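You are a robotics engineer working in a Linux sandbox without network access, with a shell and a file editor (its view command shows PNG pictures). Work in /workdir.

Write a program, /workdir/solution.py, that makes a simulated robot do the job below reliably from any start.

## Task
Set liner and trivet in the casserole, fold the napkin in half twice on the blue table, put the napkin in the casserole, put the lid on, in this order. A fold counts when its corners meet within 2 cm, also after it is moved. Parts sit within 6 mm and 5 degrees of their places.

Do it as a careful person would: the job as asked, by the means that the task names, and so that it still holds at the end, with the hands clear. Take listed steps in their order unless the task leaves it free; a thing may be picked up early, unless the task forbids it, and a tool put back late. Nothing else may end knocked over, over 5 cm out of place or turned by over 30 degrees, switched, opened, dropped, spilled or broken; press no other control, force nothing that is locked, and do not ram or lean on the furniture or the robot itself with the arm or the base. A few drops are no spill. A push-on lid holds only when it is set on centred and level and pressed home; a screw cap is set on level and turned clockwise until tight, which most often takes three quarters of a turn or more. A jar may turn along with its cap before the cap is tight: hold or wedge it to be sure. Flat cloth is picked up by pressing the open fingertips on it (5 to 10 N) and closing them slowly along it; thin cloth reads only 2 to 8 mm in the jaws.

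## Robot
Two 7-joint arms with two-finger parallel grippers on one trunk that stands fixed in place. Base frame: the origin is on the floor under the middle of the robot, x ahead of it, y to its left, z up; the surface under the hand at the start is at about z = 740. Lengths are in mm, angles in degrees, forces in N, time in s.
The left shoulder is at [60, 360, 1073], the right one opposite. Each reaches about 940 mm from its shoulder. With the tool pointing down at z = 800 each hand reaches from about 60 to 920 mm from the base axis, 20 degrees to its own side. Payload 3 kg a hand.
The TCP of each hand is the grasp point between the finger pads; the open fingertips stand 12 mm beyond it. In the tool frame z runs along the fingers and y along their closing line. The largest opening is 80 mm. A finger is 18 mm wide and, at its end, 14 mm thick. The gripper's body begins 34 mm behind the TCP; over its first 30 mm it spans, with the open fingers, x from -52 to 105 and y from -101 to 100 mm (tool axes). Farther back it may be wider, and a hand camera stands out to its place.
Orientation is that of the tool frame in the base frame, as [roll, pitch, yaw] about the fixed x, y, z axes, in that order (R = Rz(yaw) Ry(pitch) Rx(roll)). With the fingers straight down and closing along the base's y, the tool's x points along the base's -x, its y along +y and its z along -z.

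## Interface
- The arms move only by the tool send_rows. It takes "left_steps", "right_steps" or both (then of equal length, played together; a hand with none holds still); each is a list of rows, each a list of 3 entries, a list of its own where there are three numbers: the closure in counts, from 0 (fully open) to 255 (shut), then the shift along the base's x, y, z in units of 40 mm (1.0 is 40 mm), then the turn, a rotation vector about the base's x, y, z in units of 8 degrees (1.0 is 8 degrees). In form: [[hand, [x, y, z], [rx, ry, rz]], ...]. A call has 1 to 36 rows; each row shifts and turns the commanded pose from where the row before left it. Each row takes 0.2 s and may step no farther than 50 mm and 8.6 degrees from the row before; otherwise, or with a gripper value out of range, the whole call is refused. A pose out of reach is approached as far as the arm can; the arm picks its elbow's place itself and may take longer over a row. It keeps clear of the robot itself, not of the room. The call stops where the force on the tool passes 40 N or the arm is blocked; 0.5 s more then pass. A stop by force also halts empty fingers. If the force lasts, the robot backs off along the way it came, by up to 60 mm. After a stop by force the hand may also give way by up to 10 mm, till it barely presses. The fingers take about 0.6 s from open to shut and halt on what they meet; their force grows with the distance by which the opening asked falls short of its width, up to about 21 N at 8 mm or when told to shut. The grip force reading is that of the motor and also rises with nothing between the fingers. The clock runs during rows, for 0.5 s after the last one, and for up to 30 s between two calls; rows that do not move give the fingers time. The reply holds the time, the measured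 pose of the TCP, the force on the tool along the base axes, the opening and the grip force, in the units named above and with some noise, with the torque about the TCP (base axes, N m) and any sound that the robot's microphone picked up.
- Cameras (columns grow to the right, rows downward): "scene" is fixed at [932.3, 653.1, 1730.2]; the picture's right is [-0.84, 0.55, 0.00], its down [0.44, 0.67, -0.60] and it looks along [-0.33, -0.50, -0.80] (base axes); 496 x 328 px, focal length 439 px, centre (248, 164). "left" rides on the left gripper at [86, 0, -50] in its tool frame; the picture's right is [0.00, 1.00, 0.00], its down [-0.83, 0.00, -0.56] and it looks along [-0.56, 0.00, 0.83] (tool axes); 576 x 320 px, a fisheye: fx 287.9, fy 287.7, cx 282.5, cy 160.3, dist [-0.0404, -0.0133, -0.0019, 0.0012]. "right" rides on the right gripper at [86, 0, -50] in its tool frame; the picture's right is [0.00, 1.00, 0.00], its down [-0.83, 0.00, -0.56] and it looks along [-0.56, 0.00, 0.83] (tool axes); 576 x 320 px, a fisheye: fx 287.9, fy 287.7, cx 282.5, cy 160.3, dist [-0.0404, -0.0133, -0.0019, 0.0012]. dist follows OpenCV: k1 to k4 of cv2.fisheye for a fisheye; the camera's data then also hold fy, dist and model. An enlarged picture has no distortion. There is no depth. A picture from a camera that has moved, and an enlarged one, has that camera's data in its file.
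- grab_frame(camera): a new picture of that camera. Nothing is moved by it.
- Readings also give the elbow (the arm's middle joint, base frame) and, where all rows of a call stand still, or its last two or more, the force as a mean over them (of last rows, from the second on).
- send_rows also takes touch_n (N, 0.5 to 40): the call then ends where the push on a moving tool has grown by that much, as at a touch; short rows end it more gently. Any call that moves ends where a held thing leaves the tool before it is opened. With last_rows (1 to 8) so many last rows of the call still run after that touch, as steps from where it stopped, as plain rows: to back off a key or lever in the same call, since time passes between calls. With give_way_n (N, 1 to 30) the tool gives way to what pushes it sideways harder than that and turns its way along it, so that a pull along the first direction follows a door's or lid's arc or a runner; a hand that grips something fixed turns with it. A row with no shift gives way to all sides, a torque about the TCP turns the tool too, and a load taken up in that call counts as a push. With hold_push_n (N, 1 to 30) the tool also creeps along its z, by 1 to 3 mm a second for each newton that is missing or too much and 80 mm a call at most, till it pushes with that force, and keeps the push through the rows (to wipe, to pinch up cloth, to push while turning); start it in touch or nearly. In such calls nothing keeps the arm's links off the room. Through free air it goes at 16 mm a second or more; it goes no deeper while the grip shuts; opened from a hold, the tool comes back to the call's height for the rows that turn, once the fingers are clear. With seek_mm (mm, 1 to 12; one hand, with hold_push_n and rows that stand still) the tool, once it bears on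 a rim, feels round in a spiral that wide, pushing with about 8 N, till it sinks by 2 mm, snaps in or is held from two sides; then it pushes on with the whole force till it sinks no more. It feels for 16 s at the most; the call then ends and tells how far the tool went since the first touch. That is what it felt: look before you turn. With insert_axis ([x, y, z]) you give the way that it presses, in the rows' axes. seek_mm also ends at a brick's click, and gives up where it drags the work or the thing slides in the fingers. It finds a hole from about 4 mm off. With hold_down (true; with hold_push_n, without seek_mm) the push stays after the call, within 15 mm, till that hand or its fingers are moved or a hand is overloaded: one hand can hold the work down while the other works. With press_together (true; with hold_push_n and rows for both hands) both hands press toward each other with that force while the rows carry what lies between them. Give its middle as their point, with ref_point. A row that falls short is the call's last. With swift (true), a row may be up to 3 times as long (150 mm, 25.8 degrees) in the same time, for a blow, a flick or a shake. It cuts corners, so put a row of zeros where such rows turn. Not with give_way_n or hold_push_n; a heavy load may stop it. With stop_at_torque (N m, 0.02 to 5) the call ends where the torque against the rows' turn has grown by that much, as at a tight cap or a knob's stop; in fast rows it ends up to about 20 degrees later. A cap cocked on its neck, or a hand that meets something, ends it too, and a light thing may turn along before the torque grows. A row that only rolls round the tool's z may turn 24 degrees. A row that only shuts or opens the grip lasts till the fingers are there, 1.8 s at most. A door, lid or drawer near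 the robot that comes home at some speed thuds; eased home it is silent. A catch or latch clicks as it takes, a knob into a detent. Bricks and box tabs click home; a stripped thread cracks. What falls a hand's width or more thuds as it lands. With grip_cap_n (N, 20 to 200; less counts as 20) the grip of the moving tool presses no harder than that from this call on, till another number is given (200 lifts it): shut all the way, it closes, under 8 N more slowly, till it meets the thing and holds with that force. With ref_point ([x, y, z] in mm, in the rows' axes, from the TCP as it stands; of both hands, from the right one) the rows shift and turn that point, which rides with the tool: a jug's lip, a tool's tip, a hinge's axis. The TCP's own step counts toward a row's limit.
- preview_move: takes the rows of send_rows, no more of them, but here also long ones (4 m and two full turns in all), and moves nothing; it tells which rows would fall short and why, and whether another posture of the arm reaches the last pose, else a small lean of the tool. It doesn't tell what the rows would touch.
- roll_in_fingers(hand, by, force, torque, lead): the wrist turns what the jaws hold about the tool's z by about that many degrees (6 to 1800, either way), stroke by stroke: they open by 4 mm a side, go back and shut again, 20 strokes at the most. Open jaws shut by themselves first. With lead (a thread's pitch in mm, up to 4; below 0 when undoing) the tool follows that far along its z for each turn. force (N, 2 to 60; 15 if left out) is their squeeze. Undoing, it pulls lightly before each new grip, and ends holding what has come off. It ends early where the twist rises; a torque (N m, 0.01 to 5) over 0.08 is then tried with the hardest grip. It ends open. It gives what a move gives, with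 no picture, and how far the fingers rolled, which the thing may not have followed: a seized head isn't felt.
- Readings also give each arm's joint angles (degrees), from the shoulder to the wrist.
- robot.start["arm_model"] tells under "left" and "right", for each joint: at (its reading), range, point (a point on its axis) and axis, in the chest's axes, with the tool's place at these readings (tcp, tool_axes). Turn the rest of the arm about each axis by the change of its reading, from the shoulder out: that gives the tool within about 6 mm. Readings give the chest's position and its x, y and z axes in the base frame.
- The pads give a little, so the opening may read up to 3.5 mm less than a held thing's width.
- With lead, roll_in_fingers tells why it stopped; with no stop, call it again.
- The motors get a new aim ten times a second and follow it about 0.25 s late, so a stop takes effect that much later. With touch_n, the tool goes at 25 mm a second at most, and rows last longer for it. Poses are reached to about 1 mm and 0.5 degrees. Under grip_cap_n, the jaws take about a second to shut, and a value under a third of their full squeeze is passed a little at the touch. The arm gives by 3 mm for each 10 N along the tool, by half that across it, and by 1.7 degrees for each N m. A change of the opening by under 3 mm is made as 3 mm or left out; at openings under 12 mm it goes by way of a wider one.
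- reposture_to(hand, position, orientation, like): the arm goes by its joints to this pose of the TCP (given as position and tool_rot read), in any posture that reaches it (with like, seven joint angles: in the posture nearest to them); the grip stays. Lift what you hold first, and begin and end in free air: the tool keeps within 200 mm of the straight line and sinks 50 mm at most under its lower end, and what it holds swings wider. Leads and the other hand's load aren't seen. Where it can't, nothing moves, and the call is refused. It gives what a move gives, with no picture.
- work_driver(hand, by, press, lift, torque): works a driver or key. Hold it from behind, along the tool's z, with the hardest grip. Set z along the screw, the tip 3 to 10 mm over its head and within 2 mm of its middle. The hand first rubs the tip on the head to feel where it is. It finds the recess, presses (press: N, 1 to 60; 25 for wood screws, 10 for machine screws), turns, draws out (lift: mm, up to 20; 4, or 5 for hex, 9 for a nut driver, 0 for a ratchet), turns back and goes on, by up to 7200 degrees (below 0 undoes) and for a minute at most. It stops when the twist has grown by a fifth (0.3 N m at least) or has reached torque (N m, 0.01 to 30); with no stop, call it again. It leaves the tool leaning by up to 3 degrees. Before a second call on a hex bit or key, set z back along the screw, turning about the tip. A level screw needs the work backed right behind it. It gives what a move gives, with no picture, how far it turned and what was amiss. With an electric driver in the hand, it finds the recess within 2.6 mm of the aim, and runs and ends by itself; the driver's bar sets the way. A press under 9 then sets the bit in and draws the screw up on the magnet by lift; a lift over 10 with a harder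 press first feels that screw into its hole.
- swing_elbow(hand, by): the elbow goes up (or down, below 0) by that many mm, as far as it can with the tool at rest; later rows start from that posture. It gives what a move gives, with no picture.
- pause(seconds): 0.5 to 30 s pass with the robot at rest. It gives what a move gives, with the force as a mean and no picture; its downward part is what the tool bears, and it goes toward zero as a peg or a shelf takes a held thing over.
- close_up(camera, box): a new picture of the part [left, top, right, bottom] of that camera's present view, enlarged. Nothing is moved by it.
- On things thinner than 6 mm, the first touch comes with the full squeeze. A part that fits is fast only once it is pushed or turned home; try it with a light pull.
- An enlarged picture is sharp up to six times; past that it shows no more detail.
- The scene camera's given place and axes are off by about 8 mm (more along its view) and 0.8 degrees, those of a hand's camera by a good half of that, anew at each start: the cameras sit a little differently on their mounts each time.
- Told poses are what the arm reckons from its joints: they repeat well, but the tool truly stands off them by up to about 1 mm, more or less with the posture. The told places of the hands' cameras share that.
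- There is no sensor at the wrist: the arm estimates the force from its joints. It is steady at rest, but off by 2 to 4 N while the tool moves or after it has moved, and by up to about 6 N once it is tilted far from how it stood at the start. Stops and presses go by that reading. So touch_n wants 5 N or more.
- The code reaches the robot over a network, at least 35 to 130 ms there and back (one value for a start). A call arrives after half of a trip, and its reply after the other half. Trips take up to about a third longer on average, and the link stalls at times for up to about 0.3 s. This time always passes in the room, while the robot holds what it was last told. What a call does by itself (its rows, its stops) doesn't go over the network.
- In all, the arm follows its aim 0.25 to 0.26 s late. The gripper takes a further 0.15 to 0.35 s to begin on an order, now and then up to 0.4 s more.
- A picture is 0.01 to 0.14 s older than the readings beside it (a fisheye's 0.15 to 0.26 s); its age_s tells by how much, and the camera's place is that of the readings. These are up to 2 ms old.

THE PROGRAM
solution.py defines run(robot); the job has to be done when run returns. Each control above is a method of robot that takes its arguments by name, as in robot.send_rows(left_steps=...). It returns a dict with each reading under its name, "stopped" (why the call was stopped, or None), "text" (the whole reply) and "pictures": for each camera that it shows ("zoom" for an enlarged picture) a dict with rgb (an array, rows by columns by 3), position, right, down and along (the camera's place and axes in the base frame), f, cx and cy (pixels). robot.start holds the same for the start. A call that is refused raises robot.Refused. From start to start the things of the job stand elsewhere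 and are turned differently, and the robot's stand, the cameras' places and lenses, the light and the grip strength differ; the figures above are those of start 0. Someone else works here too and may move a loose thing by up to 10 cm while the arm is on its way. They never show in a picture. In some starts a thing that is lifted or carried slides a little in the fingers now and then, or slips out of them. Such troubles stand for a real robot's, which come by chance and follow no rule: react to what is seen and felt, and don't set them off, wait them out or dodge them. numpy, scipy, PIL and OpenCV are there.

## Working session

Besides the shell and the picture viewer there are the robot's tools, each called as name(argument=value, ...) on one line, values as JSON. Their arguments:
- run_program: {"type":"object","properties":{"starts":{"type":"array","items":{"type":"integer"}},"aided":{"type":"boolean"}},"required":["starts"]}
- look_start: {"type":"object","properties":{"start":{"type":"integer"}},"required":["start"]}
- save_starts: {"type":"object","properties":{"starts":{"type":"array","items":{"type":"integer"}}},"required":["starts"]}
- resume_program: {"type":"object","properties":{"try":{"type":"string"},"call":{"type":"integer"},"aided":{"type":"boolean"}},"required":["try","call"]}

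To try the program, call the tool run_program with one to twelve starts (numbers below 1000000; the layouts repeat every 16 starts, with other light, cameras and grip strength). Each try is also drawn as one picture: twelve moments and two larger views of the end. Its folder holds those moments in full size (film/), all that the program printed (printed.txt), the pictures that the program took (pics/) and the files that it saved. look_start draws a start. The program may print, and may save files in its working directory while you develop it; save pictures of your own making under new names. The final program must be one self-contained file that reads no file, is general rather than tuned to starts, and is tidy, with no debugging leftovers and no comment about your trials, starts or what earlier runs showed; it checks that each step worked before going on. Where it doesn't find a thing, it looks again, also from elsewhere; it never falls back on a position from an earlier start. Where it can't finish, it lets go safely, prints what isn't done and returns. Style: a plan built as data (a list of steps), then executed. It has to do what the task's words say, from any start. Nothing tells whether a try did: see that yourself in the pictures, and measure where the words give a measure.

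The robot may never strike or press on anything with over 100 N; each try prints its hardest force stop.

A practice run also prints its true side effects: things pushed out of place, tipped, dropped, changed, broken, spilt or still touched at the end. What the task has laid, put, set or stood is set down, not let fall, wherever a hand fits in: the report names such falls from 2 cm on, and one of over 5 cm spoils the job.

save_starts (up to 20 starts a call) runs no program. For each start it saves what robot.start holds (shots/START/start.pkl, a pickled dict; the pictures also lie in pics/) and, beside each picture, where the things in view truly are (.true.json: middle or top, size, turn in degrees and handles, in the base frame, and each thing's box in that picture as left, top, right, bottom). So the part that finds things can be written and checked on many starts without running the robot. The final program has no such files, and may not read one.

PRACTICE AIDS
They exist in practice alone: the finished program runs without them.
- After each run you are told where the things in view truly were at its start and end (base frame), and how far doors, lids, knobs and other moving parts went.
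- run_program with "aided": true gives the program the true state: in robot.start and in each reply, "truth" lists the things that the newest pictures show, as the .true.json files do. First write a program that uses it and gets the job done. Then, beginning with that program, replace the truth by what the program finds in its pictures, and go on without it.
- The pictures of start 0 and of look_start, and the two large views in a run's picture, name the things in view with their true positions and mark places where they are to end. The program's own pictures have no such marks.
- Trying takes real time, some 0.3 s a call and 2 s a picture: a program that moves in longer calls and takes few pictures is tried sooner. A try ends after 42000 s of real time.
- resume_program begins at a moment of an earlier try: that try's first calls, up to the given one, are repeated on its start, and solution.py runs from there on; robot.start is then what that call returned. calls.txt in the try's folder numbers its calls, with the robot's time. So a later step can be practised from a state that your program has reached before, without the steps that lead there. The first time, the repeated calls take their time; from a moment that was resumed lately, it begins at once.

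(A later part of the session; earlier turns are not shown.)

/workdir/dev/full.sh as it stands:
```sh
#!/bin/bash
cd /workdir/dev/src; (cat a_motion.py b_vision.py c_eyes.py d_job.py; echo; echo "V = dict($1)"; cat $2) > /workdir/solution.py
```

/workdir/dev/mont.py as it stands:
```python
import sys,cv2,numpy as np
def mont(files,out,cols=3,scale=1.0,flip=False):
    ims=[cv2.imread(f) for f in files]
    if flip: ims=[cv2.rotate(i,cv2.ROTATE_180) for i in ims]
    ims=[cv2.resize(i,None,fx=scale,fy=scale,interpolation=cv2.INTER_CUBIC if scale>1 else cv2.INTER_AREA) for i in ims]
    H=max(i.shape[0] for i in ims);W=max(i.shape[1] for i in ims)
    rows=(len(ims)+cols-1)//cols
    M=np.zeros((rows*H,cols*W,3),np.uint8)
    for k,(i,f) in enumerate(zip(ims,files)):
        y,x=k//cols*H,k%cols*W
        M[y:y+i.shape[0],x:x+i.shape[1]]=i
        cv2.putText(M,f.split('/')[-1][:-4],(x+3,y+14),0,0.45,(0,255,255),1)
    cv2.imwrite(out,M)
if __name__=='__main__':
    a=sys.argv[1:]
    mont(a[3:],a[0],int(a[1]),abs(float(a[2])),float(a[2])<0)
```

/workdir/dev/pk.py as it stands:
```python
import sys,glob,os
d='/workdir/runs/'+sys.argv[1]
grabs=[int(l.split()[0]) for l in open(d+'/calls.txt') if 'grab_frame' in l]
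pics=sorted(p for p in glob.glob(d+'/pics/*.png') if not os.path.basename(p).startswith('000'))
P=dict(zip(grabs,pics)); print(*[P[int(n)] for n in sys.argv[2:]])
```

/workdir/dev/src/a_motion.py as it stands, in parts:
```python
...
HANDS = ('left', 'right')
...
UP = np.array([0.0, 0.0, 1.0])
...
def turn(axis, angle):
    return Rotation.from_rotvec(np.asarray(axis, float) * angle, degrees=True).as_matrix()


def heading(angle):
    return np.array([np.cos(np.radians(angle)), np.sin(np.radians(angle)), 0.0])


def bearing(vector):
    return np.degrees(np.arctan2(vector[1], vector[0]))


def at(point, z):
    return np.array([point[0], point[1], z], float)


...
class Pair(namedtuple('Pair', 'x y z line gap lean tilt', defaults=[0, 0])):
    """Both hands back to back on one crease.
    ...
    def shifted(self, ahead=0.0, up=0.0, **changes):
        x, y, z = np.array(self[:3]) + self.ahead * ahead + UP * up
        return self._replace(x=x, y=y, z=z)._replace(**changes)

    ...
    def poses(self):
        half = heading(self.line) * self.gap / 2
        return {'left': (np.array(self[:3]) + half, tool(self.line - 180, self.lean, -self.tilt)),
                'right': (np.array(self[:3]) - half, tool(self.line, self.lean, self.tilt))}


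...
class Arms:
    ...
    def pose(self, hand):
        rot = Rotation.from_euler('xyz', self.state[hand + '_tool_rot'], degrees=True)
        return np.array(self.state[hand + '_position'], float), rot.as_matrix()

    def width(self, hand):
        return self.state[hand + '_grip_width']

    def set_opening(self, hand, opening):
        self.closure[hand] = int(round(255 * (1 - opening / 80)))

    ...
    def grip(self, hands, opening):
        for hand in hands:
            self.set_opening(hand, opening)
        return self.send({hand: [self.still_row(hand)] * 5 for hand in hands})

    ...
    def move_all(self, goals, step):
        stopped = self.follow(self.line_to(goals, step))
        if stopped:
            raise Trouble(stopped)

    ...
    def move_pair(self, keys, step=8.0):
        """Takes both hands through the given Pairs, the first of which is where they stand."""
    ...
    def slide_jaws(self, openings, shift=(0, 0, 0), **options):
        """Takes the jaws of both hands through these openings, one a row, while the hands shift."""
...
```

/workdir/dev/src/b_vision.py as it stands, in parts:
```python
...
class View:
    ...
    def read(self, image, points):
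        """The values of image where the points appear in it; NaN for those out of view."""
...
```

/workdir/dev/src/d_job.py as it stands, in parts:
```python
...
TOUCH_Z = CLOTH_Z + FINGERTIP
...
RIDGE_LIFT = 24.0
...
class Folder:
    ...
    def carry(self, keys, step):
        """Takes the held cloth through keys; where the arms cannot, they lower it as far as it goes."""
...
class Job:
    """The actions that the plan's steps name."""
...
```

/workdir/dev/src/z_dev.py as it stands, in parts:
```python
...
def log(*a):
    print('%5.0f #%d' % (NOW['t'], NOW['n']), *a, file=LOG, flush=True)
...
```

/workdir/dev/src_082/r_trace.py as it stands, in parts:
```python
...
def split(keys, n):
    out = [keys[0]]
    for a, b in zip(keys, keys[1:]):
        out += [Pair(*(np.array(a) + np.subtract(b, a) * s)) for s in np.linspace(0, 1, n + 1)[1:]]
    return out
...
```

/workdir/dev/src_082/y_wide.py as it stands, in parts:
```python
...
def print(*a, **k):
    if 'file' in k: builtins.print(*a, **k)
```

run_program(starts=[158,159,169,176,178,180,181,182,183,185,20004,20008], aided=true)

```text
start 158: the program ran to its end; ended at 497 s after 263 calls; force stops 0; side effects: none; picture: runs/089_start158/film.png
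truly, at the start (base frame, mm): casserole middle [563.0, -42.0, 768.0], turned -86.0 degrees; steel liner middle [593.0, -367.0, 767.0], turned 60.0 degrees; steel trivet middle [511.0, 587.0, 750.0], turned 79.0 degrees; napkin middle [545.0, 233.0, 741.0], its own corners [[408.0, 352.0, 741.0], [431.0, 94.0, 742.0], [682.0, 113.0, 743.0], [666.0, 371.0, 742.0]], 100% lying open; blue table top [750.0, 100.0, 740.0], turned -90.0 degrees; casserole top [563.0, -42.0, 756.0], turned -86.0 degrees; casserole lid middle [882.0, 107.0, 763.0], turned -92.0 degrees
truly, at the end (base frame, mm): casserole middle [563.0, -42.0, 768.0], turned -86.0 degrees; blue table top [750.0, 100.0, 740.0], turned -90.0 degrees; casserole lid middle [565.0, -43.0, 817.0], turned -93.0 degrees
Done.

start 159: the program ran to its end; ended at 511 s after 282 calls; force stops 0; side effects: none; picture: runs/089_start159/film.png
truly, at the start (base frame, mm): casserole middle [499.0, -134.0, 768.0], turned 11.0 degrees; steel liner middle [487.0, -423.0, 767.0], turned 179.0 degrees; steel trivet middle [630.0, 499.0, 750.0], turned 116.0 degrees; napkin middle [520.0, 188.0, 741.0], its own corners [[384.0, 308.0, 741.0], [405.0, 50.0, 743.0], [656.0, 67.0, 743.0], [642.0, 325.0, 742.0]], 100% lying open; blue table top [700.0, 50.0, 740.0], turned -90.0 degrees; casserole top [499.0, -134.0, 756.0], turned 11.0 degrees; casserole lid middle [850.0, 70.0, 763.0], turned 177.0 degrees
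truly, at the end (base frame, mm): casserole middle [499.0, -134.0, 768.0], turned 11.0 degrees; steel liner middle [501.0, -134.0, 775.0], turned 179.0 degrees; blue table top [700.0, 50.0, 740.0], turned -90.0 degrees; casserole lid middle [501.0, -133.0, 817.0], turned 177.0 degrees
Done.

start 169: the program ran to its end; ended at 561 s after 309 calls; force stops 0; side effects: none; picture: runs/089_start169/film.png
truly, at the start (base frame, mm): casserole middle [550.0, -176.0, 768.0], turned 177.0 degrees; steel liner middle [523.0, -487.0, 767.0], turned -179.0 degrees; steel trivet middle [671.0, 474.0, 750.0], turned 165.0 degrees; napkin middle [570.0, 138.0, 741.0], its own corners [[434.0, 258.0, 741.0], [455.0, 0.0, 743.0], [706.0, 17.0, 743.0], [692.0, 275.0, 742.0]], 100% lying open; blue table top [750.0, 0.0, 740.0], turned -90.0 degrees; casserole top [550.0, -176.0, 756.0], turned 177.0 degrees; casserole lid middle [912.0, -101.0, 763.0], turned 67.0 degrees
truly, at the end (base frame, mm): casserole middle [550.0, -176.0, 768.0], turned 177.0 degrees; steel liner middle [550.0, -176.0, 775.0], turned -179.0 degrees; steel trivet middle [551.0, -174.0, 762.0], turned 164.0 degrees; blue table top [750.0, 0.0, 740.0], turned -90.0 degrees; casserole lid middle [551.0, -177.0, 817.0], turned 67.0 degrees
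set the liner in the casserole: the liner has been moved
Done.

start 176: the program ran to its end; ended at 491 s after 272 calls; force stops 0; side effects: none; picture: runs/089_start176/film.png
truly, at the start (base frame, mm): casserole middle [498.0, -149.0, 768.0], turned -96.0 degrees; steel liner middle [669.0, -461.0, 767.0], turned -122.0 degrees; steel trivet middle [554.0, 423.0, 750.0], turned 29.0 degrees; napkin middle [500.0, 133.0, 741.0], its own corners [[367.0, 257.0, 741.0], [380.0, -2.0, 742.0], [632.0, 8.0, 743.0], [626.0, 267.0, 742.0]], 100% lying open; blue table top [700.0, 0.0, 740.0], turned -90.0 degrees; casserole top [498.0, -149.0, 756.0], turned -96.0 degrees; casserole lid middle [856.0, 51.0, 763.0], turned -134.0 degrees
truly, at the end (base frame, mm): casserole middle [497.0, -149.0, 768.0], turned -96.0 degrees; blue table top [700.0, 0.0, 740.0], turned -90.0 degrees; casserole lid middle [500.0, -149.0, 817.0], turned -134.0 degrees
Done.

start 178: the program ran to its end; ended at 356 s after 229 calls; force stops 0; side effects: none; picture: runs/089_start178/film.png
truly, at the start (base frame, mm): casserole middle [496.0, -159.0, 768.0], turned -91.0 degrees; steel liner middle [523.0, -466.0, 767.0], turned -34.0 degrees; steel trivet middle [578.0, 430.0, 750.0], turned -170.0 degrees; napkin middle [520.0, 138.0, 741.0], its own corners [[384.0, 258.0, 741.0], [405.0, 0.0, 743.0], [656.0, 17.0, 743.0], [642.0, 275.0, 742.0]], 100% lying open; blue table top [700.0, 0.0, 740.0], turned -90.0 degrees; casserole top [496.0, -159.0, 756.0], turned -91.0 degrees; casserole lid middle [844.0, 65.0, 763.0], turned 87.0 degrees
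truly, at the end (base frame, mm): casserole middle [496.0, -159.0, 768.0], turned -91.0 degrees; steel liner middle [496.0, -159.0, 775.0], turned -37.0 degrees; steel trivet middle [496.0, -159.0, 762.0], turned -173.0 degrees; napkin middle [520.0, 169.0, 744.0], its own corners [[658.0, 223.0, 742.0], [468.0, 47.0, 741.0], [466.0, 39.0, 742.0], [629.0, 192.0, 744.0]], 49% lying open; blue table top [700.0, 0.0, 740.0], turned -90.0 degrees; casserole top [496.0, -159.0, 756.0], turned -91.0 degrees; casserole lid middle [844.0, 65.0, 763.0], turned 87.0 degrees
fold the napkin in half: the corners do not meet
fold the napkin in half: the napkin does not lie as it should for this fold
fold the napkin in half: the napkin does not lie as it should for this fold
fold the napkin in half: the napkin does not lie as it should for this fold
fold the napkin in half: the napkin does not lie as it should for this fold
fold the napkin in half: the napkin does not lie as it should for this fold
Not done: fold the napkin in half; fold the napkin in half again; put the napkin in the casserole; put the lid on

start 180: the program ran to its end; ended at 574 s after 315 calls; force stops 0; side effects: none; picture: runs/089_start180/film.png
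truly, at the start (base frame, mm): casserole middle [492.0, -195.0, 768.0], turned -94.0 degrees; steel liner middle [550.0, -504.0, 767.0], turned 64.0 degrees; steel trivet middle [501.0, 405.0, 750.0], turned -61.0 degrees; napkin middle [520.0, 88.0, 741.0], its own corners [[384.0, 208.0, 741.0], [405.0, -50.0, 743.0], [656.0, -33.0, 743.0], [642.0, 225.0, 742.0]], 100% lying open; blue table top [700.0, -50.0, 740.0], turned -90.0 degrees; casserole top [492.0, -195.0, 756.0], turned -94.0 degrees; casserole lid middle [867.0, 42.0, 763.0], turned 65.0 degrees
truly, at the end (base frame, mm): casserole middle [490.0, -195.0, 768.0], turned -94.0 degrees; steel liner middle [492.0, -195.0, 775.0], turned 66.0 degrees; steel trivet middle [492.0, -194.0, 762.0], turned -65.0 degrees; blue table top [700.0, -50.0, 740.0], turned -90.0 degrees; casserole lid middle [493.0, -193.0, 817.0], turned 65.0 degrees
put the lid on: the lid has been moved
Done.

start 181: the program ran to its end; ended at 427 s after 260 calls; force stops 0; side effects: none; picture: runs/089_start181/film.png
truly, at the start (base frame, mm): casserole middle [504.0, -244.0, 768.0], turned 90.0 degrees; steel liner middle [544.0, -521.0, 767.0], turned -10.0 degrees; steel trivet middle [439.0, 422.0, 750.0], turned -20.0 degrees; napkin middle [520.0, 88.0, 741.0], its own corners [[384.0, 208.0, 741.0], [405.0, -50.0, 743.0], [656.0, -33.0, 743.0], [642.0, 225.0, 742.0]], 100% lying open; blue table top [700.0, -50.0, 740.0], turned -90.0 degrees; casserole top [504.0, -244.0, 756.0], turned 90.0 degrees; casserole lid middle [821.0, 22.0, 763.0], turned -107.0 degrees
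truly, at the end (base frame, mm): casserole middle [502.0, -243.0, 768.0], turned 90.0 degrees; steel liner middle [504.0, -243.0, 775.0], turned -7.0 degrees; steel trivet middle [505.0, -243.0, 762.0], turned -23.0 degrees; napkin middle [510.0, 75.0, 743.0], its own corners [[628.0, 77.0, 741.0], [463.0, -45.0, 741.0], [462.0, -48.0, 742.0], [644.0, 116.0, 741.0]], 48% lying open; blue table top [700.0, -50.0, 740.0], turned -90.0 degrees; casserole top [502.0, -243.0, 756.0], turned 90.0 degrees; casserole lid middle [821.0, 22.0, 763.0], turned -107.0 degrees
fold the napkin in half again: the pinch did not gather all layers evenly
fold the napkin in half again: the pinch did not gather all layers evenly
fold the napkin in half again: the napkin does not lie as it should for this fold
fold the napkin in half again: the napkin does not lie as it should for this fold
fold the napkin in half again: the napkin does not lie as it should for this fold
fold the napkin in half again: the napkin does not lie as it should for this fold
fold the napkin in half again: the napkin does not lie as it should for this fold
fold the napkin in half again: the napkin does not lie as it should for this fold
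fold the napkin in half again: the napkin does not lie as it should for this fold
fold the napkin in half again: the napkin does not lie as it should for this fold
Not done: fold the napkin in half again; put the napkin in the casserole; put the lid on

start 182: the program ran to its end; ended at 513 s after 275 calls; force stops 0; side effects: none; picture: runs/089_start182/film.png
truly, at the start (base frame, mm): casserole middle [582.0, -172.0, 768.0], turned -90.0 degrees; steel liner middle [608.0, -474.0, 767.0], turned -161.0 degrees; steel trivet middle [627.0, 426.0, 750.0], turned 124.0 degrees; napkin middle [520.0, 138.0, 741.0], its own corners [[384.0, 258.0, 741.0], [405.0, 0.0, 743.0], [656.0, 17.0, 743.0], [642.0, 275.0, 742.0]], 100% lying open; blue table top [700.0, 0.0, 740.0], turned -90.0 degrees; casserole top [582.0, -172.0, 756.0], turned -90.0 degrees; casserole lid middle [879.0, 20.0, 763.0], turned -102.0 degrees
truly, at the end (base frame, mm): casserole middle [579.0, -172.0, 768.0], turned -89.0 degrees; steel liner middle [580.0, -172.0, 775.0], turned -157.0 degrees; steel trivet middle [580.0, -172.0, 762.0], turned 126.0 degrees; napkin middle [581.0, -175.0, 759.0], its own corners [[629.0, -249.0, 760.0], [629.0, -246.0, 758.0], [624.0, -249.0, 757.0], [628.0, -250.0, 761.0]], 27% lying open; blue table top [700.0, 0.0, 740.0], turned -90.0 degrees; casserole lid middle [581.0, -171.0, 817.0], turned -102.0 degrees
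Done.

start 183: the program ran to its end; ended at 577 s after 304 calls; force stops 0; side effects: none; picture: runs/089_start183/film.png
truly, at the start (base frame, mm): casserole middle [624.0, -66.0, 768.0], turned -89.0 degrees; steel liner middle [652.0, -336.0, 767.0], turned -5.0 degrees; steel trivet middle [688.0, 542.0, 750.0], turned 50.0 degrees; napkin middle [620.0, 238.0, 741.0], its own corners [[484.0, 358.0, 741.0], [505.0, 100.0, 743.0], [756.0, 117.0, 743.0], [742.0, 375.0, 742.0]], 100% lying open; blue table top [800.0, 100.0, 740.0], turned -90.0 degrees; casserole top [624.0, -66.0, 756.0], turned -89.0 degrees; casserole lid middle [902.0, 143.0, 763.0], turned 89.0 degrees
truly, at the end (base frame, mm): casserole middle [624.0, -66.0, 768.0], turned -89.0 degrees; blue table top [800.0, 100.0, 740.0], turned -90.0 degrees; casserole lid middle [625.0, -66.0, 817.0], turned 88.0 degrees
set the trivet in the liner: the trivet has slipped out
Done.

start 185: the program ran to its end; ended at 500 s after 261 calls; force stops 0; side effects: none; picture: runs/089_start185/film.png
truly, at the start (base frame, mm): casserole middle [550.0, -176.0, 768.0], turned 177.0 degrees; steel liner middle [523.0, -487.0, 767.0], turned -179.0 degrees; steel trivet middle [671.0, 473.0, 750.0], turned 165.0 degrees; napkin middle [570.0, 138.0, 741.0], its own corners [[434.0, 258.0, 741.0], [455.0, 0.0, 743.0], [706.0, 17.0, 743.0], [692.0, 275.0, 742.0]], 100% lying open; blue table top [750.0, 0.0, 740.0], turned -90.0 degrees; casserole top [550.0, -176.0, 756.0], turned 177.0 degrees; casserole lid middle [912.0, -101.0, 763.0], turned 67.0 degrees
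truly, at the end (base frame, mm): casserole middle [549.0, -176.0, 768.0], turned 177.0 degrees; steel liner middle [548.0, -178.0, 775.0], turned -179.0 degrees; steel trivet middle [550.0, -177.0, 762.0], turned 167.0 degrees; blue table top [750.0, 0.0, 740.0], turned -90.0 degrees; casserole lid middle [549.0, -178.0, 817.0], turned 67.0 degrees
Done.

start 20004: the program ran to its end; ended at 613 s after 327 calls; force stops 0; side effects: none; picture: runs/089_start20004/film.png
truly, at the start (base frame, mm): casserole middle [492.0, -195.0, 768.0], turned -94.0 degrees; steel liner middle [550.0, -504.0, 767.0], turned 64.0 degrees; steel trivet middle [501.0, 405.0, 750.0], turned -61.0 degrees; napkin middle [520.0, 88.0, 741.0], its own corners [[384.0, 208.0, 741.0], [405.0, -50.0, 743.0], [656.0, -33.0, 743.0], [642.0, 225.0, 742.0]], 100% lying open; blue table top [700.0, -50.0, 740.0], turned -90.0 degrees; casserole top [492.0, -195.0, 756.0], turned -94.0 degrees; casserole lid middle [867.0, 42.0, 763.0], turned 65.0 degrees
truly, at the end (base frame, mm): casserole middle [491.0, -195.0, 768.0], turned -94.0 degrees; blue table top [700.0, -50.0, 740.0], turned -90.0 degrees; casserole lid middle [493.0, -194.0, 817.0], turned 66.0 degrees
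set the liner in the casserole: the liner has been moved
fold the napkin in half again: the pinch did not gather all layers evenly
Done.

start 20008: the program ran to its end; ended at 493 s after 278 calls; force stops 0; side effects: none; picture: runs/089_start20008/film.png
truly, at the start (base frame, mm): casserole middle [494.0, -245.0, 768.0], turned -91.0 degrees; steel liner middle [493.0, -565.0, 767.0], turned -121.0 degrees; steel trivet middle [643.0, 386.0, 750.0], turned 94.0 degrees; napkin middle [482.0, 34.0, 741.0], its own corners [[349.0, 157.0, 741.0], [363.0, -101.0, 742.0], [615.0, -90.0, 743.0], [607.0, 168.0, 742.0]], 100% lying open; blue table top [700.0, -100.0, 740.0], turned -90.0 degrees; casserole top [494.0, -245.0, 756.0], turned -91.0 degrees; casserole lid middle [822.0, 41.0, 763.0], turned 1.0 degrees
truly, at the end (base frame, mm): casserole middle [494.0, -245.0, 768.0], turned -91.0 degrees; steel liner middle [497.0, -245.0, 775.0], turned -121.0 degrees; steel trivet middle [496.0, -246.0, 762.0], turned 97.0 degrees; napkin middle [497.0, -248.0, 758.0], its own corners [[534.0, -327.0, 760.0], [534.0, -323.0, 758.0], [529.0, -328.0, 757.0], [533.0, -328.0, 761.0]], 27% lying open; blue table top [700.0, -100.0, 740.0], turned -90.0 degrees; casserole lid middle [497.0, -245.0, 817.0], turned 1.0 degrees
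Done.
```

```bash
cd /workdir/dev && python3 fs.py 089 | cut -c1-420
```

```text
158: e-61,-55 l0,-2 [116,122,108,114] w[4.2,3.8] d[18,25,18,24] r[4.2,3.5] 127x127 S13[[3,9],[-3,13],[-3,1]] | sc[2.6,4.5] r[2.6,4.2] 127x126 S12[[-3,7],[-7,9],[-1,1]]
159: e-59,-57 l0,-1 [118,122,110,113] w[3.7,3.4] d[19,21,19,22] r[3.7,3.3] 127x127 S12[[3,7],[-3,11],[-2,0]] | sc[2.4,4.1] r[2.4,4.1] 126x125 S6[[3,3],[-2,5],[-1,1]]
169: e-59,-57 l0,-2 [120,122,108,111] w[3.4,3.3] d[18,22,19,22] r[3.4,3.3] 128x128 S12[[3,7],[-2,11],[-3,2]] | sc[2.2,4] r[2.2,4] 126x125 S6[[2,3],[-1,5],[-1,1]]
176: e-60,-56 l-1,-1 [120,126,106,112] w[3.5,2.6] d[19,22,20,23] r[3.5,2.6] 128x127 S12[[2,9],[-3,12],[-3,0]] | sc[2.6,4.2] r[2.6,3.8] 126x126 S8[[-1,5],[-5,6],[-2,2]]
178:
180: e-58,-56 l1,-1 [121,123,109,112] w[4.2,3.2] d[19,21,19,21] r[4.2,3.2] 127x129 S11[[3,7],[-2,11],[-3,3]] | sc[2.4,4] r[2.4,3.9] 125x126 S6[[2,1],[-2,5],[-2,2]]
181: e-58,-58 l2,1 [128,124,104,114] w[3.6,8.8] d[20,18,30,20] !! e-59,-62 l7,1 [106,114,95,112] w[3.1,2.9] d[33,20,27,20] !! e-78,-61 l-38,3 !! e-78,-61 l-38,3 !! e-77,-61 l-38,3 !! e-77,-61 l-38,2 !! e-78,-61 l-38,3 !! e-78,-61 l-38,3 !! e-78,-61 l-38,3 !! e-78,-61 l-38,3 !!
182: e-59,-56 l0,-2 [117,124,108,112] w[4,3.6] d[19,22,20,22] r[4,3.3] 127x129 S10[[4,3],[-4,10],[-2,1]] | sc[2.3,3.6] r[2.3,3.6] 127x125 S6[[3,0],[-1,5],[-1,1]]
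183: e-60,-55 l0,0 [120,124,110,112] w[3.6,3.4] d[18,20,20,22] r[3.6,3.4] 127x128 S13[[4,8],[-3,12],[-2,1]] | sc[2.3,3.4] r[2.3,3.4] 126x126 S7[[0,4],[-4,6],[-1,1]]
185: e-57,-58 l0,0 [122,122,108,112] w[3.6,4.3] d[18,23,19,23] r[3.6,4.3] 127x128 S9[[4,3],[-2,7],[-2,-1]] | sc[2.2,2.9] r[2.2,2.9] 126x126 S6[[1,1],[-3,4],[-1,1]]
20004: e-59,-59 l2,1 [124,126,99,114] w[3.7,2.7] d[33,20,34,20] !! e-61,-62 l0,3 [114,116,108,113] w[3.7,4.1] d[18,14,18,16] r[3.7,4.1] 127x127 S7[[1,4],[-3,7],[-4,1]] | sc[2.4,3.1] r[2.4,3.1] 127x126 S9[[-4,4],[-6,6],[-3,1]]
20008: e-59,-56 l-1,1 [119,122,108,111] w[3.6,2.5] d[19,22,19,22] r[3.6,2.5] 127x128 S11[[6,5],[-3,10],[-1,0]] | sc[2.2,4.1] r[2.2,3.9] 125x126 S7[[4,2],[-3,4],[-1,1]]
```

```bash
cd /workdir/dev && grep -v "SHORT" ../runs/089_start178/log.txt | sed -n '/fold the napkin in half$/,$p' | head -16 | tr -s ' ' | cut -c1-170;  grep -v "SHORT" ../runs/089_start181/log.txt | sed -n '/half again$/,$p' | grep -v posture | head -10 | tr -s ' ' | cut -c1-170
```

```text
 228 #153 == fold the napkin in half
 231 #154 posture right [ 340. -400. 1080.] [ -8. -51. -0. 160. -0. 71. -8.] [-133. -335. 1335.] dt 2.9
 234 #155 posture left [ 522. 82. 1058.] [ 39. 9. -0. 108. -21. 81. -45.] [ 163. 278. 1372.] dt 2.5
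 235 #157 cloth [522. 137.] line 93.7 256x253 box [-129. 130. -129. 130.] own [[130,130],[-129,126],[-128,-126],[130,-129]] S 363 top 7.0
 237 #158 posture left [516. 234. 900.] [ 23. 4. -7. 142. 1. 34. -72.] [ 160. 329. 1382.] dt 2.1
 245 #161 slid [-2.6 39.9]
 249 #163 posture left [ 519. 123. 1058.] [ 29. 4. 6. 114. -23. 79. -47.] [ 148. 301. 1382.] dt 2.0
 250 #165 cloth [519. 155.] line 93.0 257x253 box [-129. 131. -129. 130.] own [[131,130],[-129,126],[-128,-125],[130,-129]] S 364 top 4.0
 252 #166 posture left [514. 254. 900.] [ 15. 3. -2. 144. -0. 33. -74.] [ 157. 337. 1384.] dt 2.1
 260 #169 slid [-1.6 30. ]
 263 #171 posture left [ 518. 131. 1058.] [ 36. 4. -2. 115. -22. 78. -48.] [ 144. 302. 1383.] dt 1.9
 264 #173 cloth [517. 180.] line 92.6 258x253 box [-129. 130. -129. 129.] own [[130,129],[-129,126],[-128,-127],[130,-129]] S 364 top 4.0
 271 #175 posture left [510. 310. 900.] [-83. 73. 92. 139. -78. 78. -32.] [ 179. 650. 1166.] dt 4.2
 276 #177 posture right [522. 50. 900.] [ 1. 32. 44. 111. -29. 49. -32.] [ 279. -298. 1308.] dt 3.1
 283 #181 extent [122 123 42] w [37.8 37.4] True
 296 #187 extent [104 109 108 107] w [6.1 1.8] drawn [16 18 27 18]
 288 #183 == fold the napkin in half again
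 290 #186 cloth [514. 87.] line 134.8 126x256 box [ -64. 61. -128. 130.] own [[-58,-130],[-58,129],[-64,130],[-64,-128]] S 260 top 13.0
 308 #194 extent [125 133 20] w [41.1 41.1] True
 322 #201 extent [128 124 104 114] w [3.6 8.8] drawn [20 18 30 20]
 343 #206 !! trouble
 355 #212 cloth [515. 87.] line 132.5 124x254 box [ -65. 63. -126. 128.] own [[-59,-131],[-62,127],[-64,128],[-65,-124]] S 258 top 14.0
 373 #220 extent [123 131 18] w [36.7 36.9] True
 387 #227 extent [106 114 95 112] w [3.1 2.9] drawn [33 20 27 20]
 397 #232 !! trouble
 409 #238 cloth [511. 78.] line 131.1 117x239 box [ -63. 65. -125. 122.] own [[-78,-87],[-61,117],[-63,120],[-59,-125]] S 245 top 17.0
```

```bash
cd /workdir/dev && python3 mont.py m.png 3 1 $(python3 pk.py 089_start178 186) $(python3 pk.py 089_start181 194 201 212 227 238) $(python3 pk.py 081_start181 201 227) $(python3 pk.py 069_start158 190); for f in ../runs/0{[4-8][0-9]}_start*/log.txt ../runs/0[4-8]?_start*/log.txt; do [ -f $f ] && sed -n '/fold the napkin in half$/,/drawn/p' $f | tr -d '[]' | awk '/slid/{s="S"} /drawn/{printf "%s(%s,%s) ", s,$9,$10}'; done | tr ' ' '\n' | awk -F'[(,)]' '{k=$1" "(($2>2.4||$3>2.4)?$2","$3:"ok"); c[k]++} END{for(k in c) print k, c[k]}'
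```

```text
 ok 10
S 1.6,drawn 1
S 1.7,drawn 1
S 2.,drawn 4
S 1.8,drawn 2
S ok 107
S 1.9,drawn 4
S 6.1,1.8 1
```

View /workdir/dev/m.png

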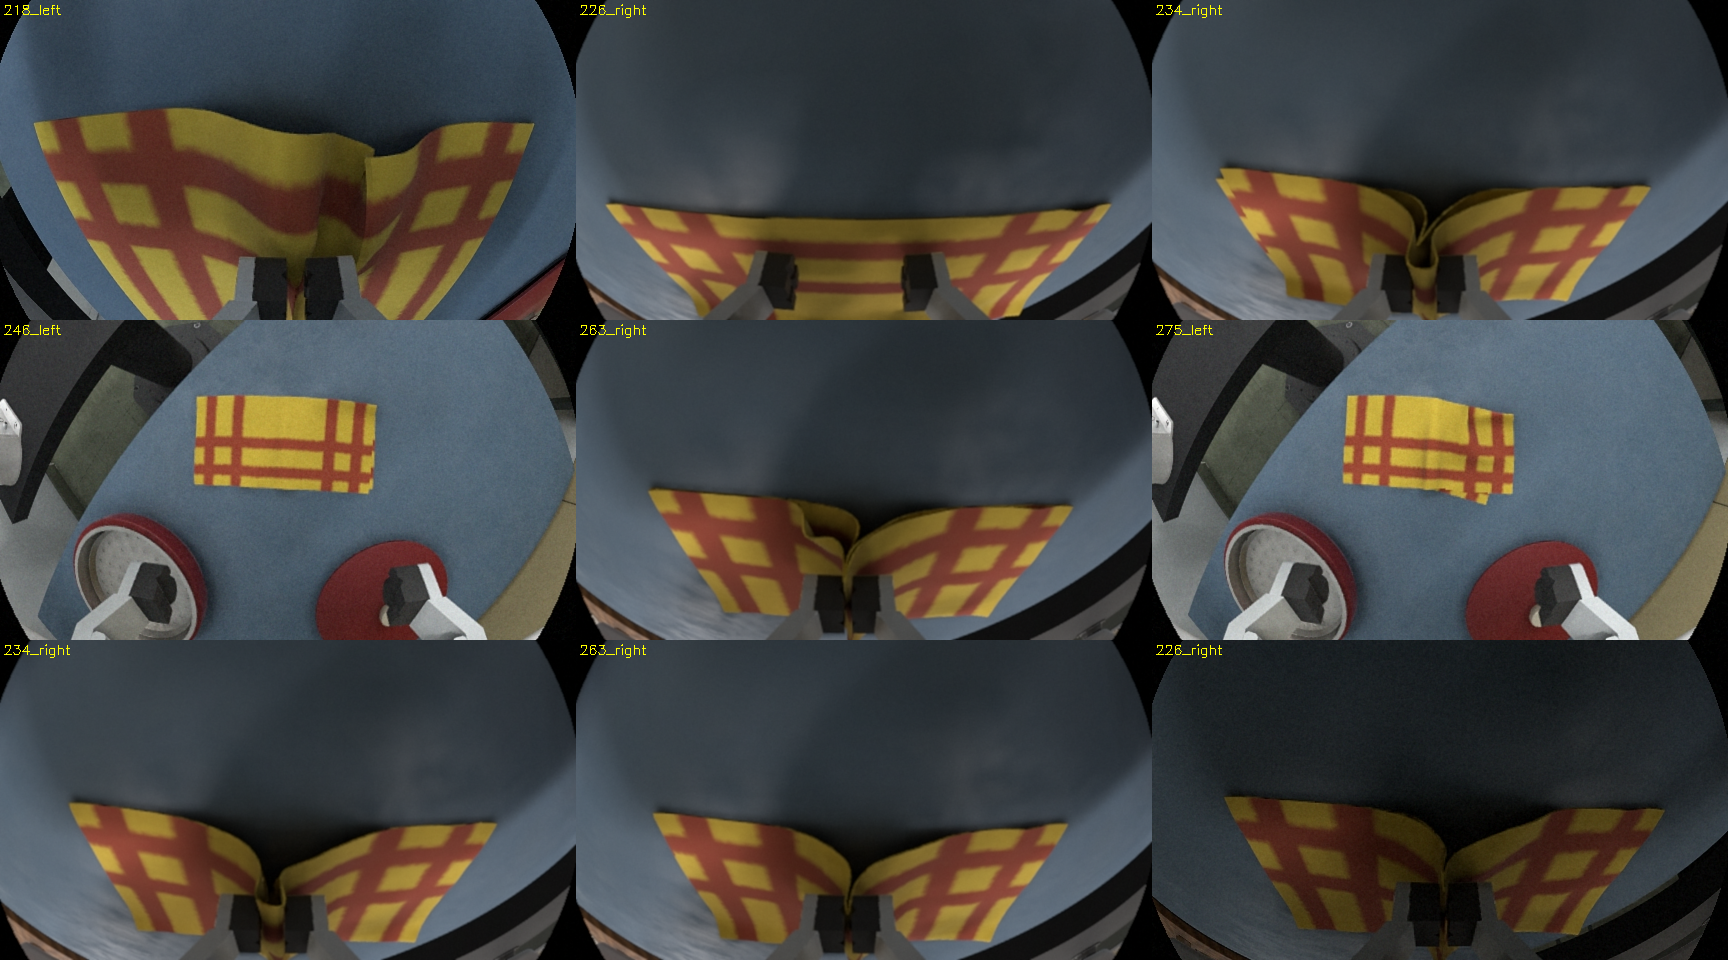

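```bash
cd /workdir/dev && cat > t9.py <<'E'
import glob,re,sys,numpy as np
for title,end in (('== fold the napkin in half again','== put'),('== fold the napkin in half\n','== fold the napkin in half again')):
  R=[]
  for r in sys.argv[1:]:
    for f in sorted(glob.glob(f'/workdir/runs/{r}_start*/log.txt')):
        s=open(f).read()
        if title not in s: continue
        own=None
        for l in s.split(title)[1].split(end)[0].split('\n'):
            if ' cloth' in l and 'own' in l: own=np.array(eval(re.findall(r'own (\S+)',l)[0]))
            if 'drawn [' in l:
                a=[float(x) for x in re.findall(r'-?[\d.]+',l.split('extent')[1])]
                if 'again' in title: R.append(((own[2,1]+own[3,1])/2,(own[0,1]+own[1,1])/2,f[14:-8],a))
                else: R.append(((own[0,1]+own[3,1])/2,(own[2,1]+own[1,1])/2,f[14:-8],a))
                break
  print(title.strip(),len(R))
  for m in sorted({r[0] for r in R}):
    A=[r for r in R if r[0]==m]; X=np.array([r[3] for r in A])
    print(' mid',m,'n',len(A),'w',np.median(X[:,4:6],0),'d',np.median(X[:,6:],0),[(r[2][:3]+r[2][9:],r[1],r[3][4:]) for r in A if max(r[3][6:])>25 or min(r[3][6:])<15 or max(r[3][4:6])>6])
E
python3 t9.py 05? 06? 081 083 089 | sed 's/\.0//g'
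```

```text
== fold the napkin in half again 60
 mid -1.5 n 3 w [3.5 2.6] d [19. 22. 21. 22.] []
 mid -1 n 10 w [3.65 2.95] d [19. 21. 20. 21.] [('069159', np.float64(-1), [3.5, 2.6, 20, 14, 20, 18]), ('069167', np.float64(-0.5), [2.5, 2.8, 18, 31, 20, 33])]
 mid -0.5 n 16 w [3.9 3.1] d [18. 21. 20. 22.] [('08320004', np.float64(-15.5), [8.5, 3.1, 22, 22, 33, 23])]
 mid 0 n 16 w [4.1  3.15] d [19.  21.  19.5 22. ] [('081181', np.float64(0.5), [4.2, 8.8, 32, 20, 31, 21])]
 mid 0.5 n 9 w [3.7 2.7] d [18. 22. 19. 21.] [('060143', np.float64(1.5), [2.2, 2.5, 19, 26, 21, 26]), ('08920004', np.float64(-1), [3.7, 2.7, 33, 20, 34, 20])]
 mid 1 n 6 w [3.8 3.6] d [19.5 24.  21.  24. ] [('069158', np.float64(2), [4.2, 2.9, 29, 24, 29, 24]), ('089181', np.float64(-0.5), [3.6, 8.8, 20, 18, 30, 20])]
== fold the napkin in half 69
 mid -2 n 2 w [1.7 1.7] d [17.  17.5 23.5 18.5] []
 mid -1.5 n 2 w [1.9 1.9] d [17.  17.  22.5 19.5] []
 mid -1 n 6 w [1.85 1.85] d [17. 17. 22. 18.] []
 mid -0.5 n 16 w [1.9  1.85] d [18.5 18.5 22.  18. ] [('08320004', np.float64(-0.5), [2, 1.7, 32, 19, 38, 20])]
 mid 0 n 18 w [1.8 1.8] d [18.  18.  22.  17.5] [('089178', np.float64(-0.5), [6.1, 1.8, 16, 18, 27, 18])]
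 mid 0.5 n 19 w [1.8 1.8] d [19. 19. 21. 17.] []
 mid 1 n 6 w [1.75 1.75] d [19.  18.5 20.  16. ] []
```

```bash
cd /workdir/dev && cat > src/r_p4.py <<'E'

def own_now(robot):
    for cam in ('right', 'scene', 'left'):
        for t in robot.grab_frame(camera=cam)['truth']:
            if t['name'] == 'napkin': return np.array(t['own_corners'])
def run(robot):
    v = dict(aim=0, along=0, opening=41, push=10, parts=None); v.update(V)
    job = Job(robot); arms, f = job.arms, job.folder
    L, R = arms.pose('left')[0], arms.pose('right')[0]
    line = bearing(L - R); e = heading(line + 90)
    pair = Pair(*((L + R) / 2 + v['along'] * heading(line))[:2], TOUCH_Z, line, 100, 8).shifted(v['aim'])
    for h in HANDS: arms.set_opening(h, 41)
    C0 = own_now(robot)
    if v['aim'] or v['along']: arms.move_all(pair.shifted(up=6).poses(), 3)
    o = v['opening']
    if o != 41: arms.grip(HANDS, 50); arms.grip(HANDS, o)
    def show():
        d = (C0 - own_now(robot)) @ e * np.sign((C0 - C0.mean(0)) @ e)
        print(np.round((arms.pose('right')[0] - at(C0.mean(0), 752)) @ turn(UP, line), 1).tolist(), np.round(np.array(arms.state['right_contact_force']) @ turn(UP, line)).astype(int), 'w', [arms.width(h) for h in HANDS], 'd', d.round().astype(int)[[0, 1, 3, 2]])
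    arms.slide_jaws([o] * 8, hold_push_n=v['push'])
    for part in v['parts'] or [[*np.linspace(o, 13, 8 if o > 37 else 7)[1:], 0, 0, 0]]:
        if v['parts']: show()
        arms.slide_jaws(part, hold_push_n=v['push'])
    show()
    arms.move_pair([pair, pair.shifted(up=24)], 4); robot.pause(seconds=0.5); show()
    held = pair.shifted(up=RIDGE_LIFT, gap=98)
    f.carry([held, held._replace(z=TOUCH_Z + 140), held._replace(z=TOUCH_Z + 140, tilt=22)], 10); robot.pause(seconds=1)
    C = own_now(robot); print([arms.width(h) for h in HANDS], C[:, 2] - 740)
E
./full.sh 'parts=[[37,33,29,25],[21,17,13],[0,0,0]]' r_p4.py
```

```text
(no output)
```

resume_program(try="081_start181", call=194, aided=true)

```text
start 181: the program ran to its end; ended at 329 s after 16 calls; force stops 0; side effects: roti cloth is still touched; picture: runs/090_start181/film.png
truly, at the start (base frame, mm): casserole middle [504.0, -244.0, 768.0], turned 90.0 degrees; steel liner middle [544.0, -521.0, 767.0], turned -10.0 degrees; steel trivet middle [439.0, 422.0, 750.0], turned -20.0 degrees; napkin middle [520.0, 88.0, 741.0], its own corners [[384.0, 208.0, 741.0], [405.0, -50.0, 743.0], [656.0, -33.0, 743.0], [642.0, 225.0, 742.0]], 100% lying open; blue table top [700.0, -50.0, 740.0], turned -90.0 degrees; casserole top [504.0, -244.0, 756.0], turned 90.0 degrees; casserole lid middle [821.0, 22.0, 763.0], turned -107.0 degrees
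truly, at the end (base frame, mm): casserole middle [503.0, -244.0, 768.0], turned 90.0 degrees; steel liner middle [503.0, -243.0, 775.0], turned -8.0 degrees; steel trivet middle [503.0, -242.0, 762.0], turned -23.0 degrees; napkin middle [533.0, 91.0, 828.0], its own corners [[584.0, 55.0, 766.0], [568.0, 43.0, 766.0], [568.0, 36.0, 769.0], [589.0, 54.0, 772.0]], 7% lying open; blue table top [700.0, -50.0, 740.0], turned -90.0 degrees; casserole top [503.0, -244.0, 756.0], turned 90.0 degrees; casserole lid middle [821.0, 22.0, 763.0], turned -107.0 degrees
[11.8, -3.0, 2.9] [-2  0  9] w [41.1, 41.1] d [-1  1 -1  1]
[12.4, -3.7, 2.8] [-2 -2  9] w [23.1, 23.9] d [ 6 11  6 11]
[12.7, -3.5, 2.8] [-1  0 10] w [12.2, 11.7] d [13 18 13 17]
[12.5, -3.2, 2.9] [-1  1 10] w [4.2, 3.1] d [13 21 13 22]
[11.7, -2.3, 25.4] [ 3 -2 -1] w [3.9, 3.1] d [18 22 19 23]
[3.9, 3.1] [26. 26. 29. 32.]
```

```bash
cd /workdir/dev && ./full.sh '' r_p4.py; for r in 081_start181:194 089_start181:194 069_start158:183 081_start182:183 089_start20004:205; do awk -v n=${r#*:} '$1>=n-1 && $1<=n+9 {printf "%s:%.1f:%s ", $1,$2-t,substr($4,1,4)} {t=$2} END{print ""}' ../runs/${r%:*}/calls.txt; done
```

```text
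193:1.1:paus 194:0.0:grab 195:2.2:send 196:8.2:send 197:1.7:send 198:1.0:send 199:1.0:paus 200:0.1:grab 201:0.1:grab 202:1.6:send 203:1.7:send 
193:1.1:paus 194:0.1:grab 195:2.2:send 196:8.2:send 197:1.7:send 198:1.0:send 199:1.0:paus 200:0.1:grab 201:0.0:grab 202:1.6:send 203:1.8:send 
182:1.1:paus 183:0.1:grab 184:2.2:send 185:9.0:send 186:1.8:send 187:1.2:send 188:1.1:paus 189:0.1:grab 190:0.1:grab 191:1.6:send 192:1.8:send 
182:1.0:paus 183:0.1:grab 184:0.1:grab 185:6.5:send 186:7.4:send 187:2.4:send 188:1.7:send 189:1.9:send 190:2.4:send 191:2.8:repo 192:2.3:send 
204:1.1:paus 205:0.1:grab 206:1.0:repo 207:1.1:paus 208:0.2:grab 209:2.6:send 210:4.2:repo 211:2.0:send 212:3.4:repo 213:2.2:send 214:3.3:send 
```

resume_program(try="081_start181", call=194, aided=true)

```text
start 181: the program ran to its end; ended at 320 s after 10 calls; force stops 0; side effects: roti cloth is still touched; picture: runs/091_start181/film.png
truly, at the start (base frame, mm): casserole middle [504.0, -244.0, 768.0], turned 90.0 degrees; steel liner middle [544.0, -521.0, 767.0], turned -10.0 degrees; steel trivet middle [439.0, 422.0, 750.0], turned -20.0 degrees; napkin middle [520.0, 88.0, 741.0], its own corners [[384.0, 208.0, 741.0], [405.0, -50.0, 743.0], [656.0, -33.0, 743.0], [642.0, 225.0, 742.0]], 100% lying open; blue table top [700.0, -50.0, 740.0], turned -90.0 degrees; casserole top [504.0, -244.0, 756.0], turned 90.0 degrees; casserole lid middle [821.0, 22.0, 763.0], turned -107.0 degrees
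truly, at the end (base frame, mm): casserole middle [503.0, -244.0, 768.0], turned 90.0 degrees; steel liner middle [503.0, -243.0, 775.0], turned -8.0 degrees; steel trivet middle [503.0, -242.0, 762.0], turned -23.0 degrees; napkin middle [537.0, 89.0, 829.0], its own corners [[581.0, 42.0, 770.0], [571.0, 47.0, 765.0], [571.0, 38.0, 768.0], [595.0, 42.0, 785.0]], 7% lying open; blue table top [700.0, -50.0, 740.0], turned -90.0 degrees; casserole lid middle [821.0, 22.0, 763.0], turned -107.0 degrees
[12.5, -3.8, 3.4] [ 0 -1  1] w [11.2, 11.7] d [17 16 18 17]
[11.0, -2.1, 25.4] [0 0 0] w [3.1, 3.1] d [32 21 32 21]
[3.1, 3.1] [30. 25. 28. 45.]
```

```bash
cd /workdir/dev && sed -i "s/^    show()$/    show(); print(arms.state['text'][:v.get('text', 0)], arms.state['stopped'])/" src/r_p4.py && ./full.sh 'text=1100' r_p4.py; python3 - <<'E'
import glob,re
for r in ('069','081','083','089'):
    for d in sorted(glob.glob(f'/workdir/runs/{r}_start*')):
        C=[l.split() for l in open(d+'/calls.txt')]
        o=[]
        for l in [l for l in open(d+'/log.txt') if 'drawn' in l][:2]:
            n=int(re.findall(r'#(\d+)',l)[0])-4; T=[]
            while C[n][3]=='send_rows': T.insert(0,round(float(C[n][1])-float(C[n-1][1]),1)); n-=1
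            a=[float(x) for x in re.findall(r'-?[\d.]+',l.split('extent')[1])]
            o.append('/'.join(map(str,T[1:]))+('*' if max(a[6:])>25 or min(a[6:])<15 or max(a[4:6])>6 else ''))
        print(*o,end=' | ')
    print()
E
```

```text
3.6/1.7/1.0 7.6/1.8/0.9 | 3.2/1.8 8.4/1.7/1.0 | 4.2/1.7/1.0 9.0/1.8/1.2* | 4.7/1.8/0.9 11.4/1.7/1.0* | 3.0/1.8/1.0 9.0/1.8/1.0 | 3.8/1.8/0.9 7.8/1.8/0.9 | 3.3/1.7 7.8/1.7/1.1 | 5.5/1.8 13.2/1.8 | 3.4/1.8 8.4/1.8/1.0 | 4.3/1.8 9.9/1.7/1.0 | 10.2/1.8/0.9 8.9/1.8/1.1 | 4.0/1.7/1.0 9.3/2.3/1.2* | 
7.2/1.8 9.0/2.0/1.1 | 2.8/1.7/1.0 8.2/1.7/1.2 | 3.0/1.7 8.5/1.8/0.9 | 10.2/1.7 8.5/1.8/1.0 | 5.4/1.7/1.0 8.8/1.7/1.0 | 4.1/1.8 8.9/1.8/1.0 | 3.7/1.8 8.7/1.8/0.9 | 4.0/1.7/1.0 8.2/1.7/1.0* | 4.4/1.8 9.0/1.8/1.0 | 3.2/1.8 7.9/1.8/1.0 | 7.4/1.7/1.0 8.9/1.8/0.9 | 3.6/1.8 8.2/1.8/1.0 | 
5.6/1.9* 8.0/1.8/1.1* | 4.4/1.8/1.0 8.6/1.8/0.9 | 3.6/1.8 3.6/1.8/1.0 | 4.5/1.8/0.9 8.9/1.8/0.9 | 3.2/1.8/1.0 8.9/1.8/1.0 | 7.6/1.8/1.0 13.4/1.8/1.2 | 8.5/1.8 8.5/1.8/0.9 | 7.9/1.8 8.1/1.8/1.0 | 3.4/1.7/1.0 7.8/1.7/1.2 | 4.2/1.8 8.2/1.8/1.0 | 3.4/1.9/1.0 7.8/1.8/1.2 | 5.4/1.8/1.0 7.8/1.7/1.0 | 
5.0/1.8/1.0 9.0/1.8/1.0 | 5.6/1.7/1.0 10.5/1.8/0.9 | 3.8/1.8/1.1 8.3/1.8/1.0 | 4.3/1.8/0.9 7.8/1.7/1.0 | 8.0/1.8* | 3.7/1.7/1.0 8.9/1.8/0.9 | 3.6/1.7/1.0 8.2/1.7/1.0* | 4.4/1.8 7.8/1.8/0.9 | 3.8/1.8/1.0 7.9/1.8/1.1 | 7.8/1.8 7.8/1.8/1.0 | 5.7/1.8 9.4/1.8* | 3.5/1.8 9.0/1.7/1.0 | 
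```

resume_program(try="081_start181", call=194, aided=true)

```text
start 181: the program ran to its end; ended at 320 s after 10 calls; force stops 0; side effects: roti cloth is still touched; picture: runs/092_start181/film.png
truly, at the start (base frame, mm): casserole middle [504.0, -244.0, 768.0], turned 90.0 degrees; steel liner middle [544.0, -521.0, 767.0], turned -10.0 degrees; steel trivet middle [439.0, 422.0, 750.0], turned -20.0 degrees; napkin middle [520.0, 88.0, 741.0], its own corners [[384.0, 208.0, 741.0], [405.0, -50.0, 743.0], [656.0, -33.0, 743.0], [642.0, 225.0, 742.0]], 100% lying open; blue table top [700.0, -50.0, 740.0], turned -90.0 degrees; casserole top [504.0, -244.0, 756.0], turned 90.0 degrees; casserole lid middle [821.0, 22.0, 763.0], turned -107.0 degrees
truly, at the end (base frame, mm): casserole middle [503.0, -244.0, 768.0], turned 90.0 degrees; steel liner middle [503.0, -243.0, 775.0], turned -8.0 degrees; steel trivet middle [503.0, -242.0, 762.0], turned -23.0 degrees; napkin middle [537.0, 88.0, 829.0], its own corners [[581.0, 41.0, 770.0], [571.0, 47.0, 764.0], [573.0, 41.0, 767.0], [595.0, 41.0, 785.0]], 7% lying open; blue table top [700.0, -50.0, 740.0], turned -90.0 degrees; casserole lid middle [821.0, 22.0, 763.0], turned -107.0 degrees
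[12.4, -4.1, 3.4] [ 0 -1  1] w [11.2, 11.7] d [17 16 18 17]
t: 311.0
left_position: [491.4, 120.9, 755.0]
left_tool_rot: [179.7, 8.2, 135.3]
left_contact_force: [0.5, -1.5, -0.1]
left_mean force: [-0.05, -0.67, 10.19]
left_ft_torque: [-0.04, -0.02, 0.07]
left_grip_width: 11.2
left_gripper_force: 0.1
left_joint angles: [-25.0, 42.8, 43.2, 132.7, -76.6, 23.7, 37.1]
left_elbow: [318.0, 418.0, 1264.0]
right_position: [561.0, 54.7, 755.4]
right_tool_rot: [-179.6, 7.9, -45.1]
right_contact_force: [0.9, 0.5, 1.4]
right_mean force: [1.43, -0.38, 9.79]
right_ft_torque: [0.04, 0.14, 0.03]
right_grip_width: 11.7
right_gripper_force: 0.6
right_joint angles: [8.7, 52.0, 31.6, 99.9, -28.0, 37.8, -82.0]
right_elbow: [342.1, -273.0, 1212.0]
left joints allow a turn about the tool's z of: [240.0, -150.0]
right joints allow a turn about the tool's z of: [110.0, -140.0]
chest position: [0.1, -0.1, 1073.2]
chest axes: [[1.0, 0.0, -0.0001], [0.0, 1.0, 0.0], [0.0001, 0.0, 1.0]]
stopped in row 7 (left hand): the held thing left the tool; the commanded pose is now the measured one stopped in row 7 (left hand): the held thing left the tool; the commanded pose is now the measured one
[11.4, -1.8, 25.6] [0 1 0] w [3.1, 3.1] d [32 21 32 21]
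[3.1, 3.1] [30. 24. 27. 45.]
```

```bash
cd /workdir/runs && for f in 0{60,69,80,81,83,89}_start*/log.txt; do sed -n '/fold the napkin in half$/,/put the lid/p' $f | grep -E "STOP|==" | grep -B1 "left the tool" | grep -v '^--' | tr -s ' ' | cut -c1-48 | tr '\n' ' ' | sed "s|^.|${f%/*} &|;s|$|\n|"; done
```

```text
(no output)
```

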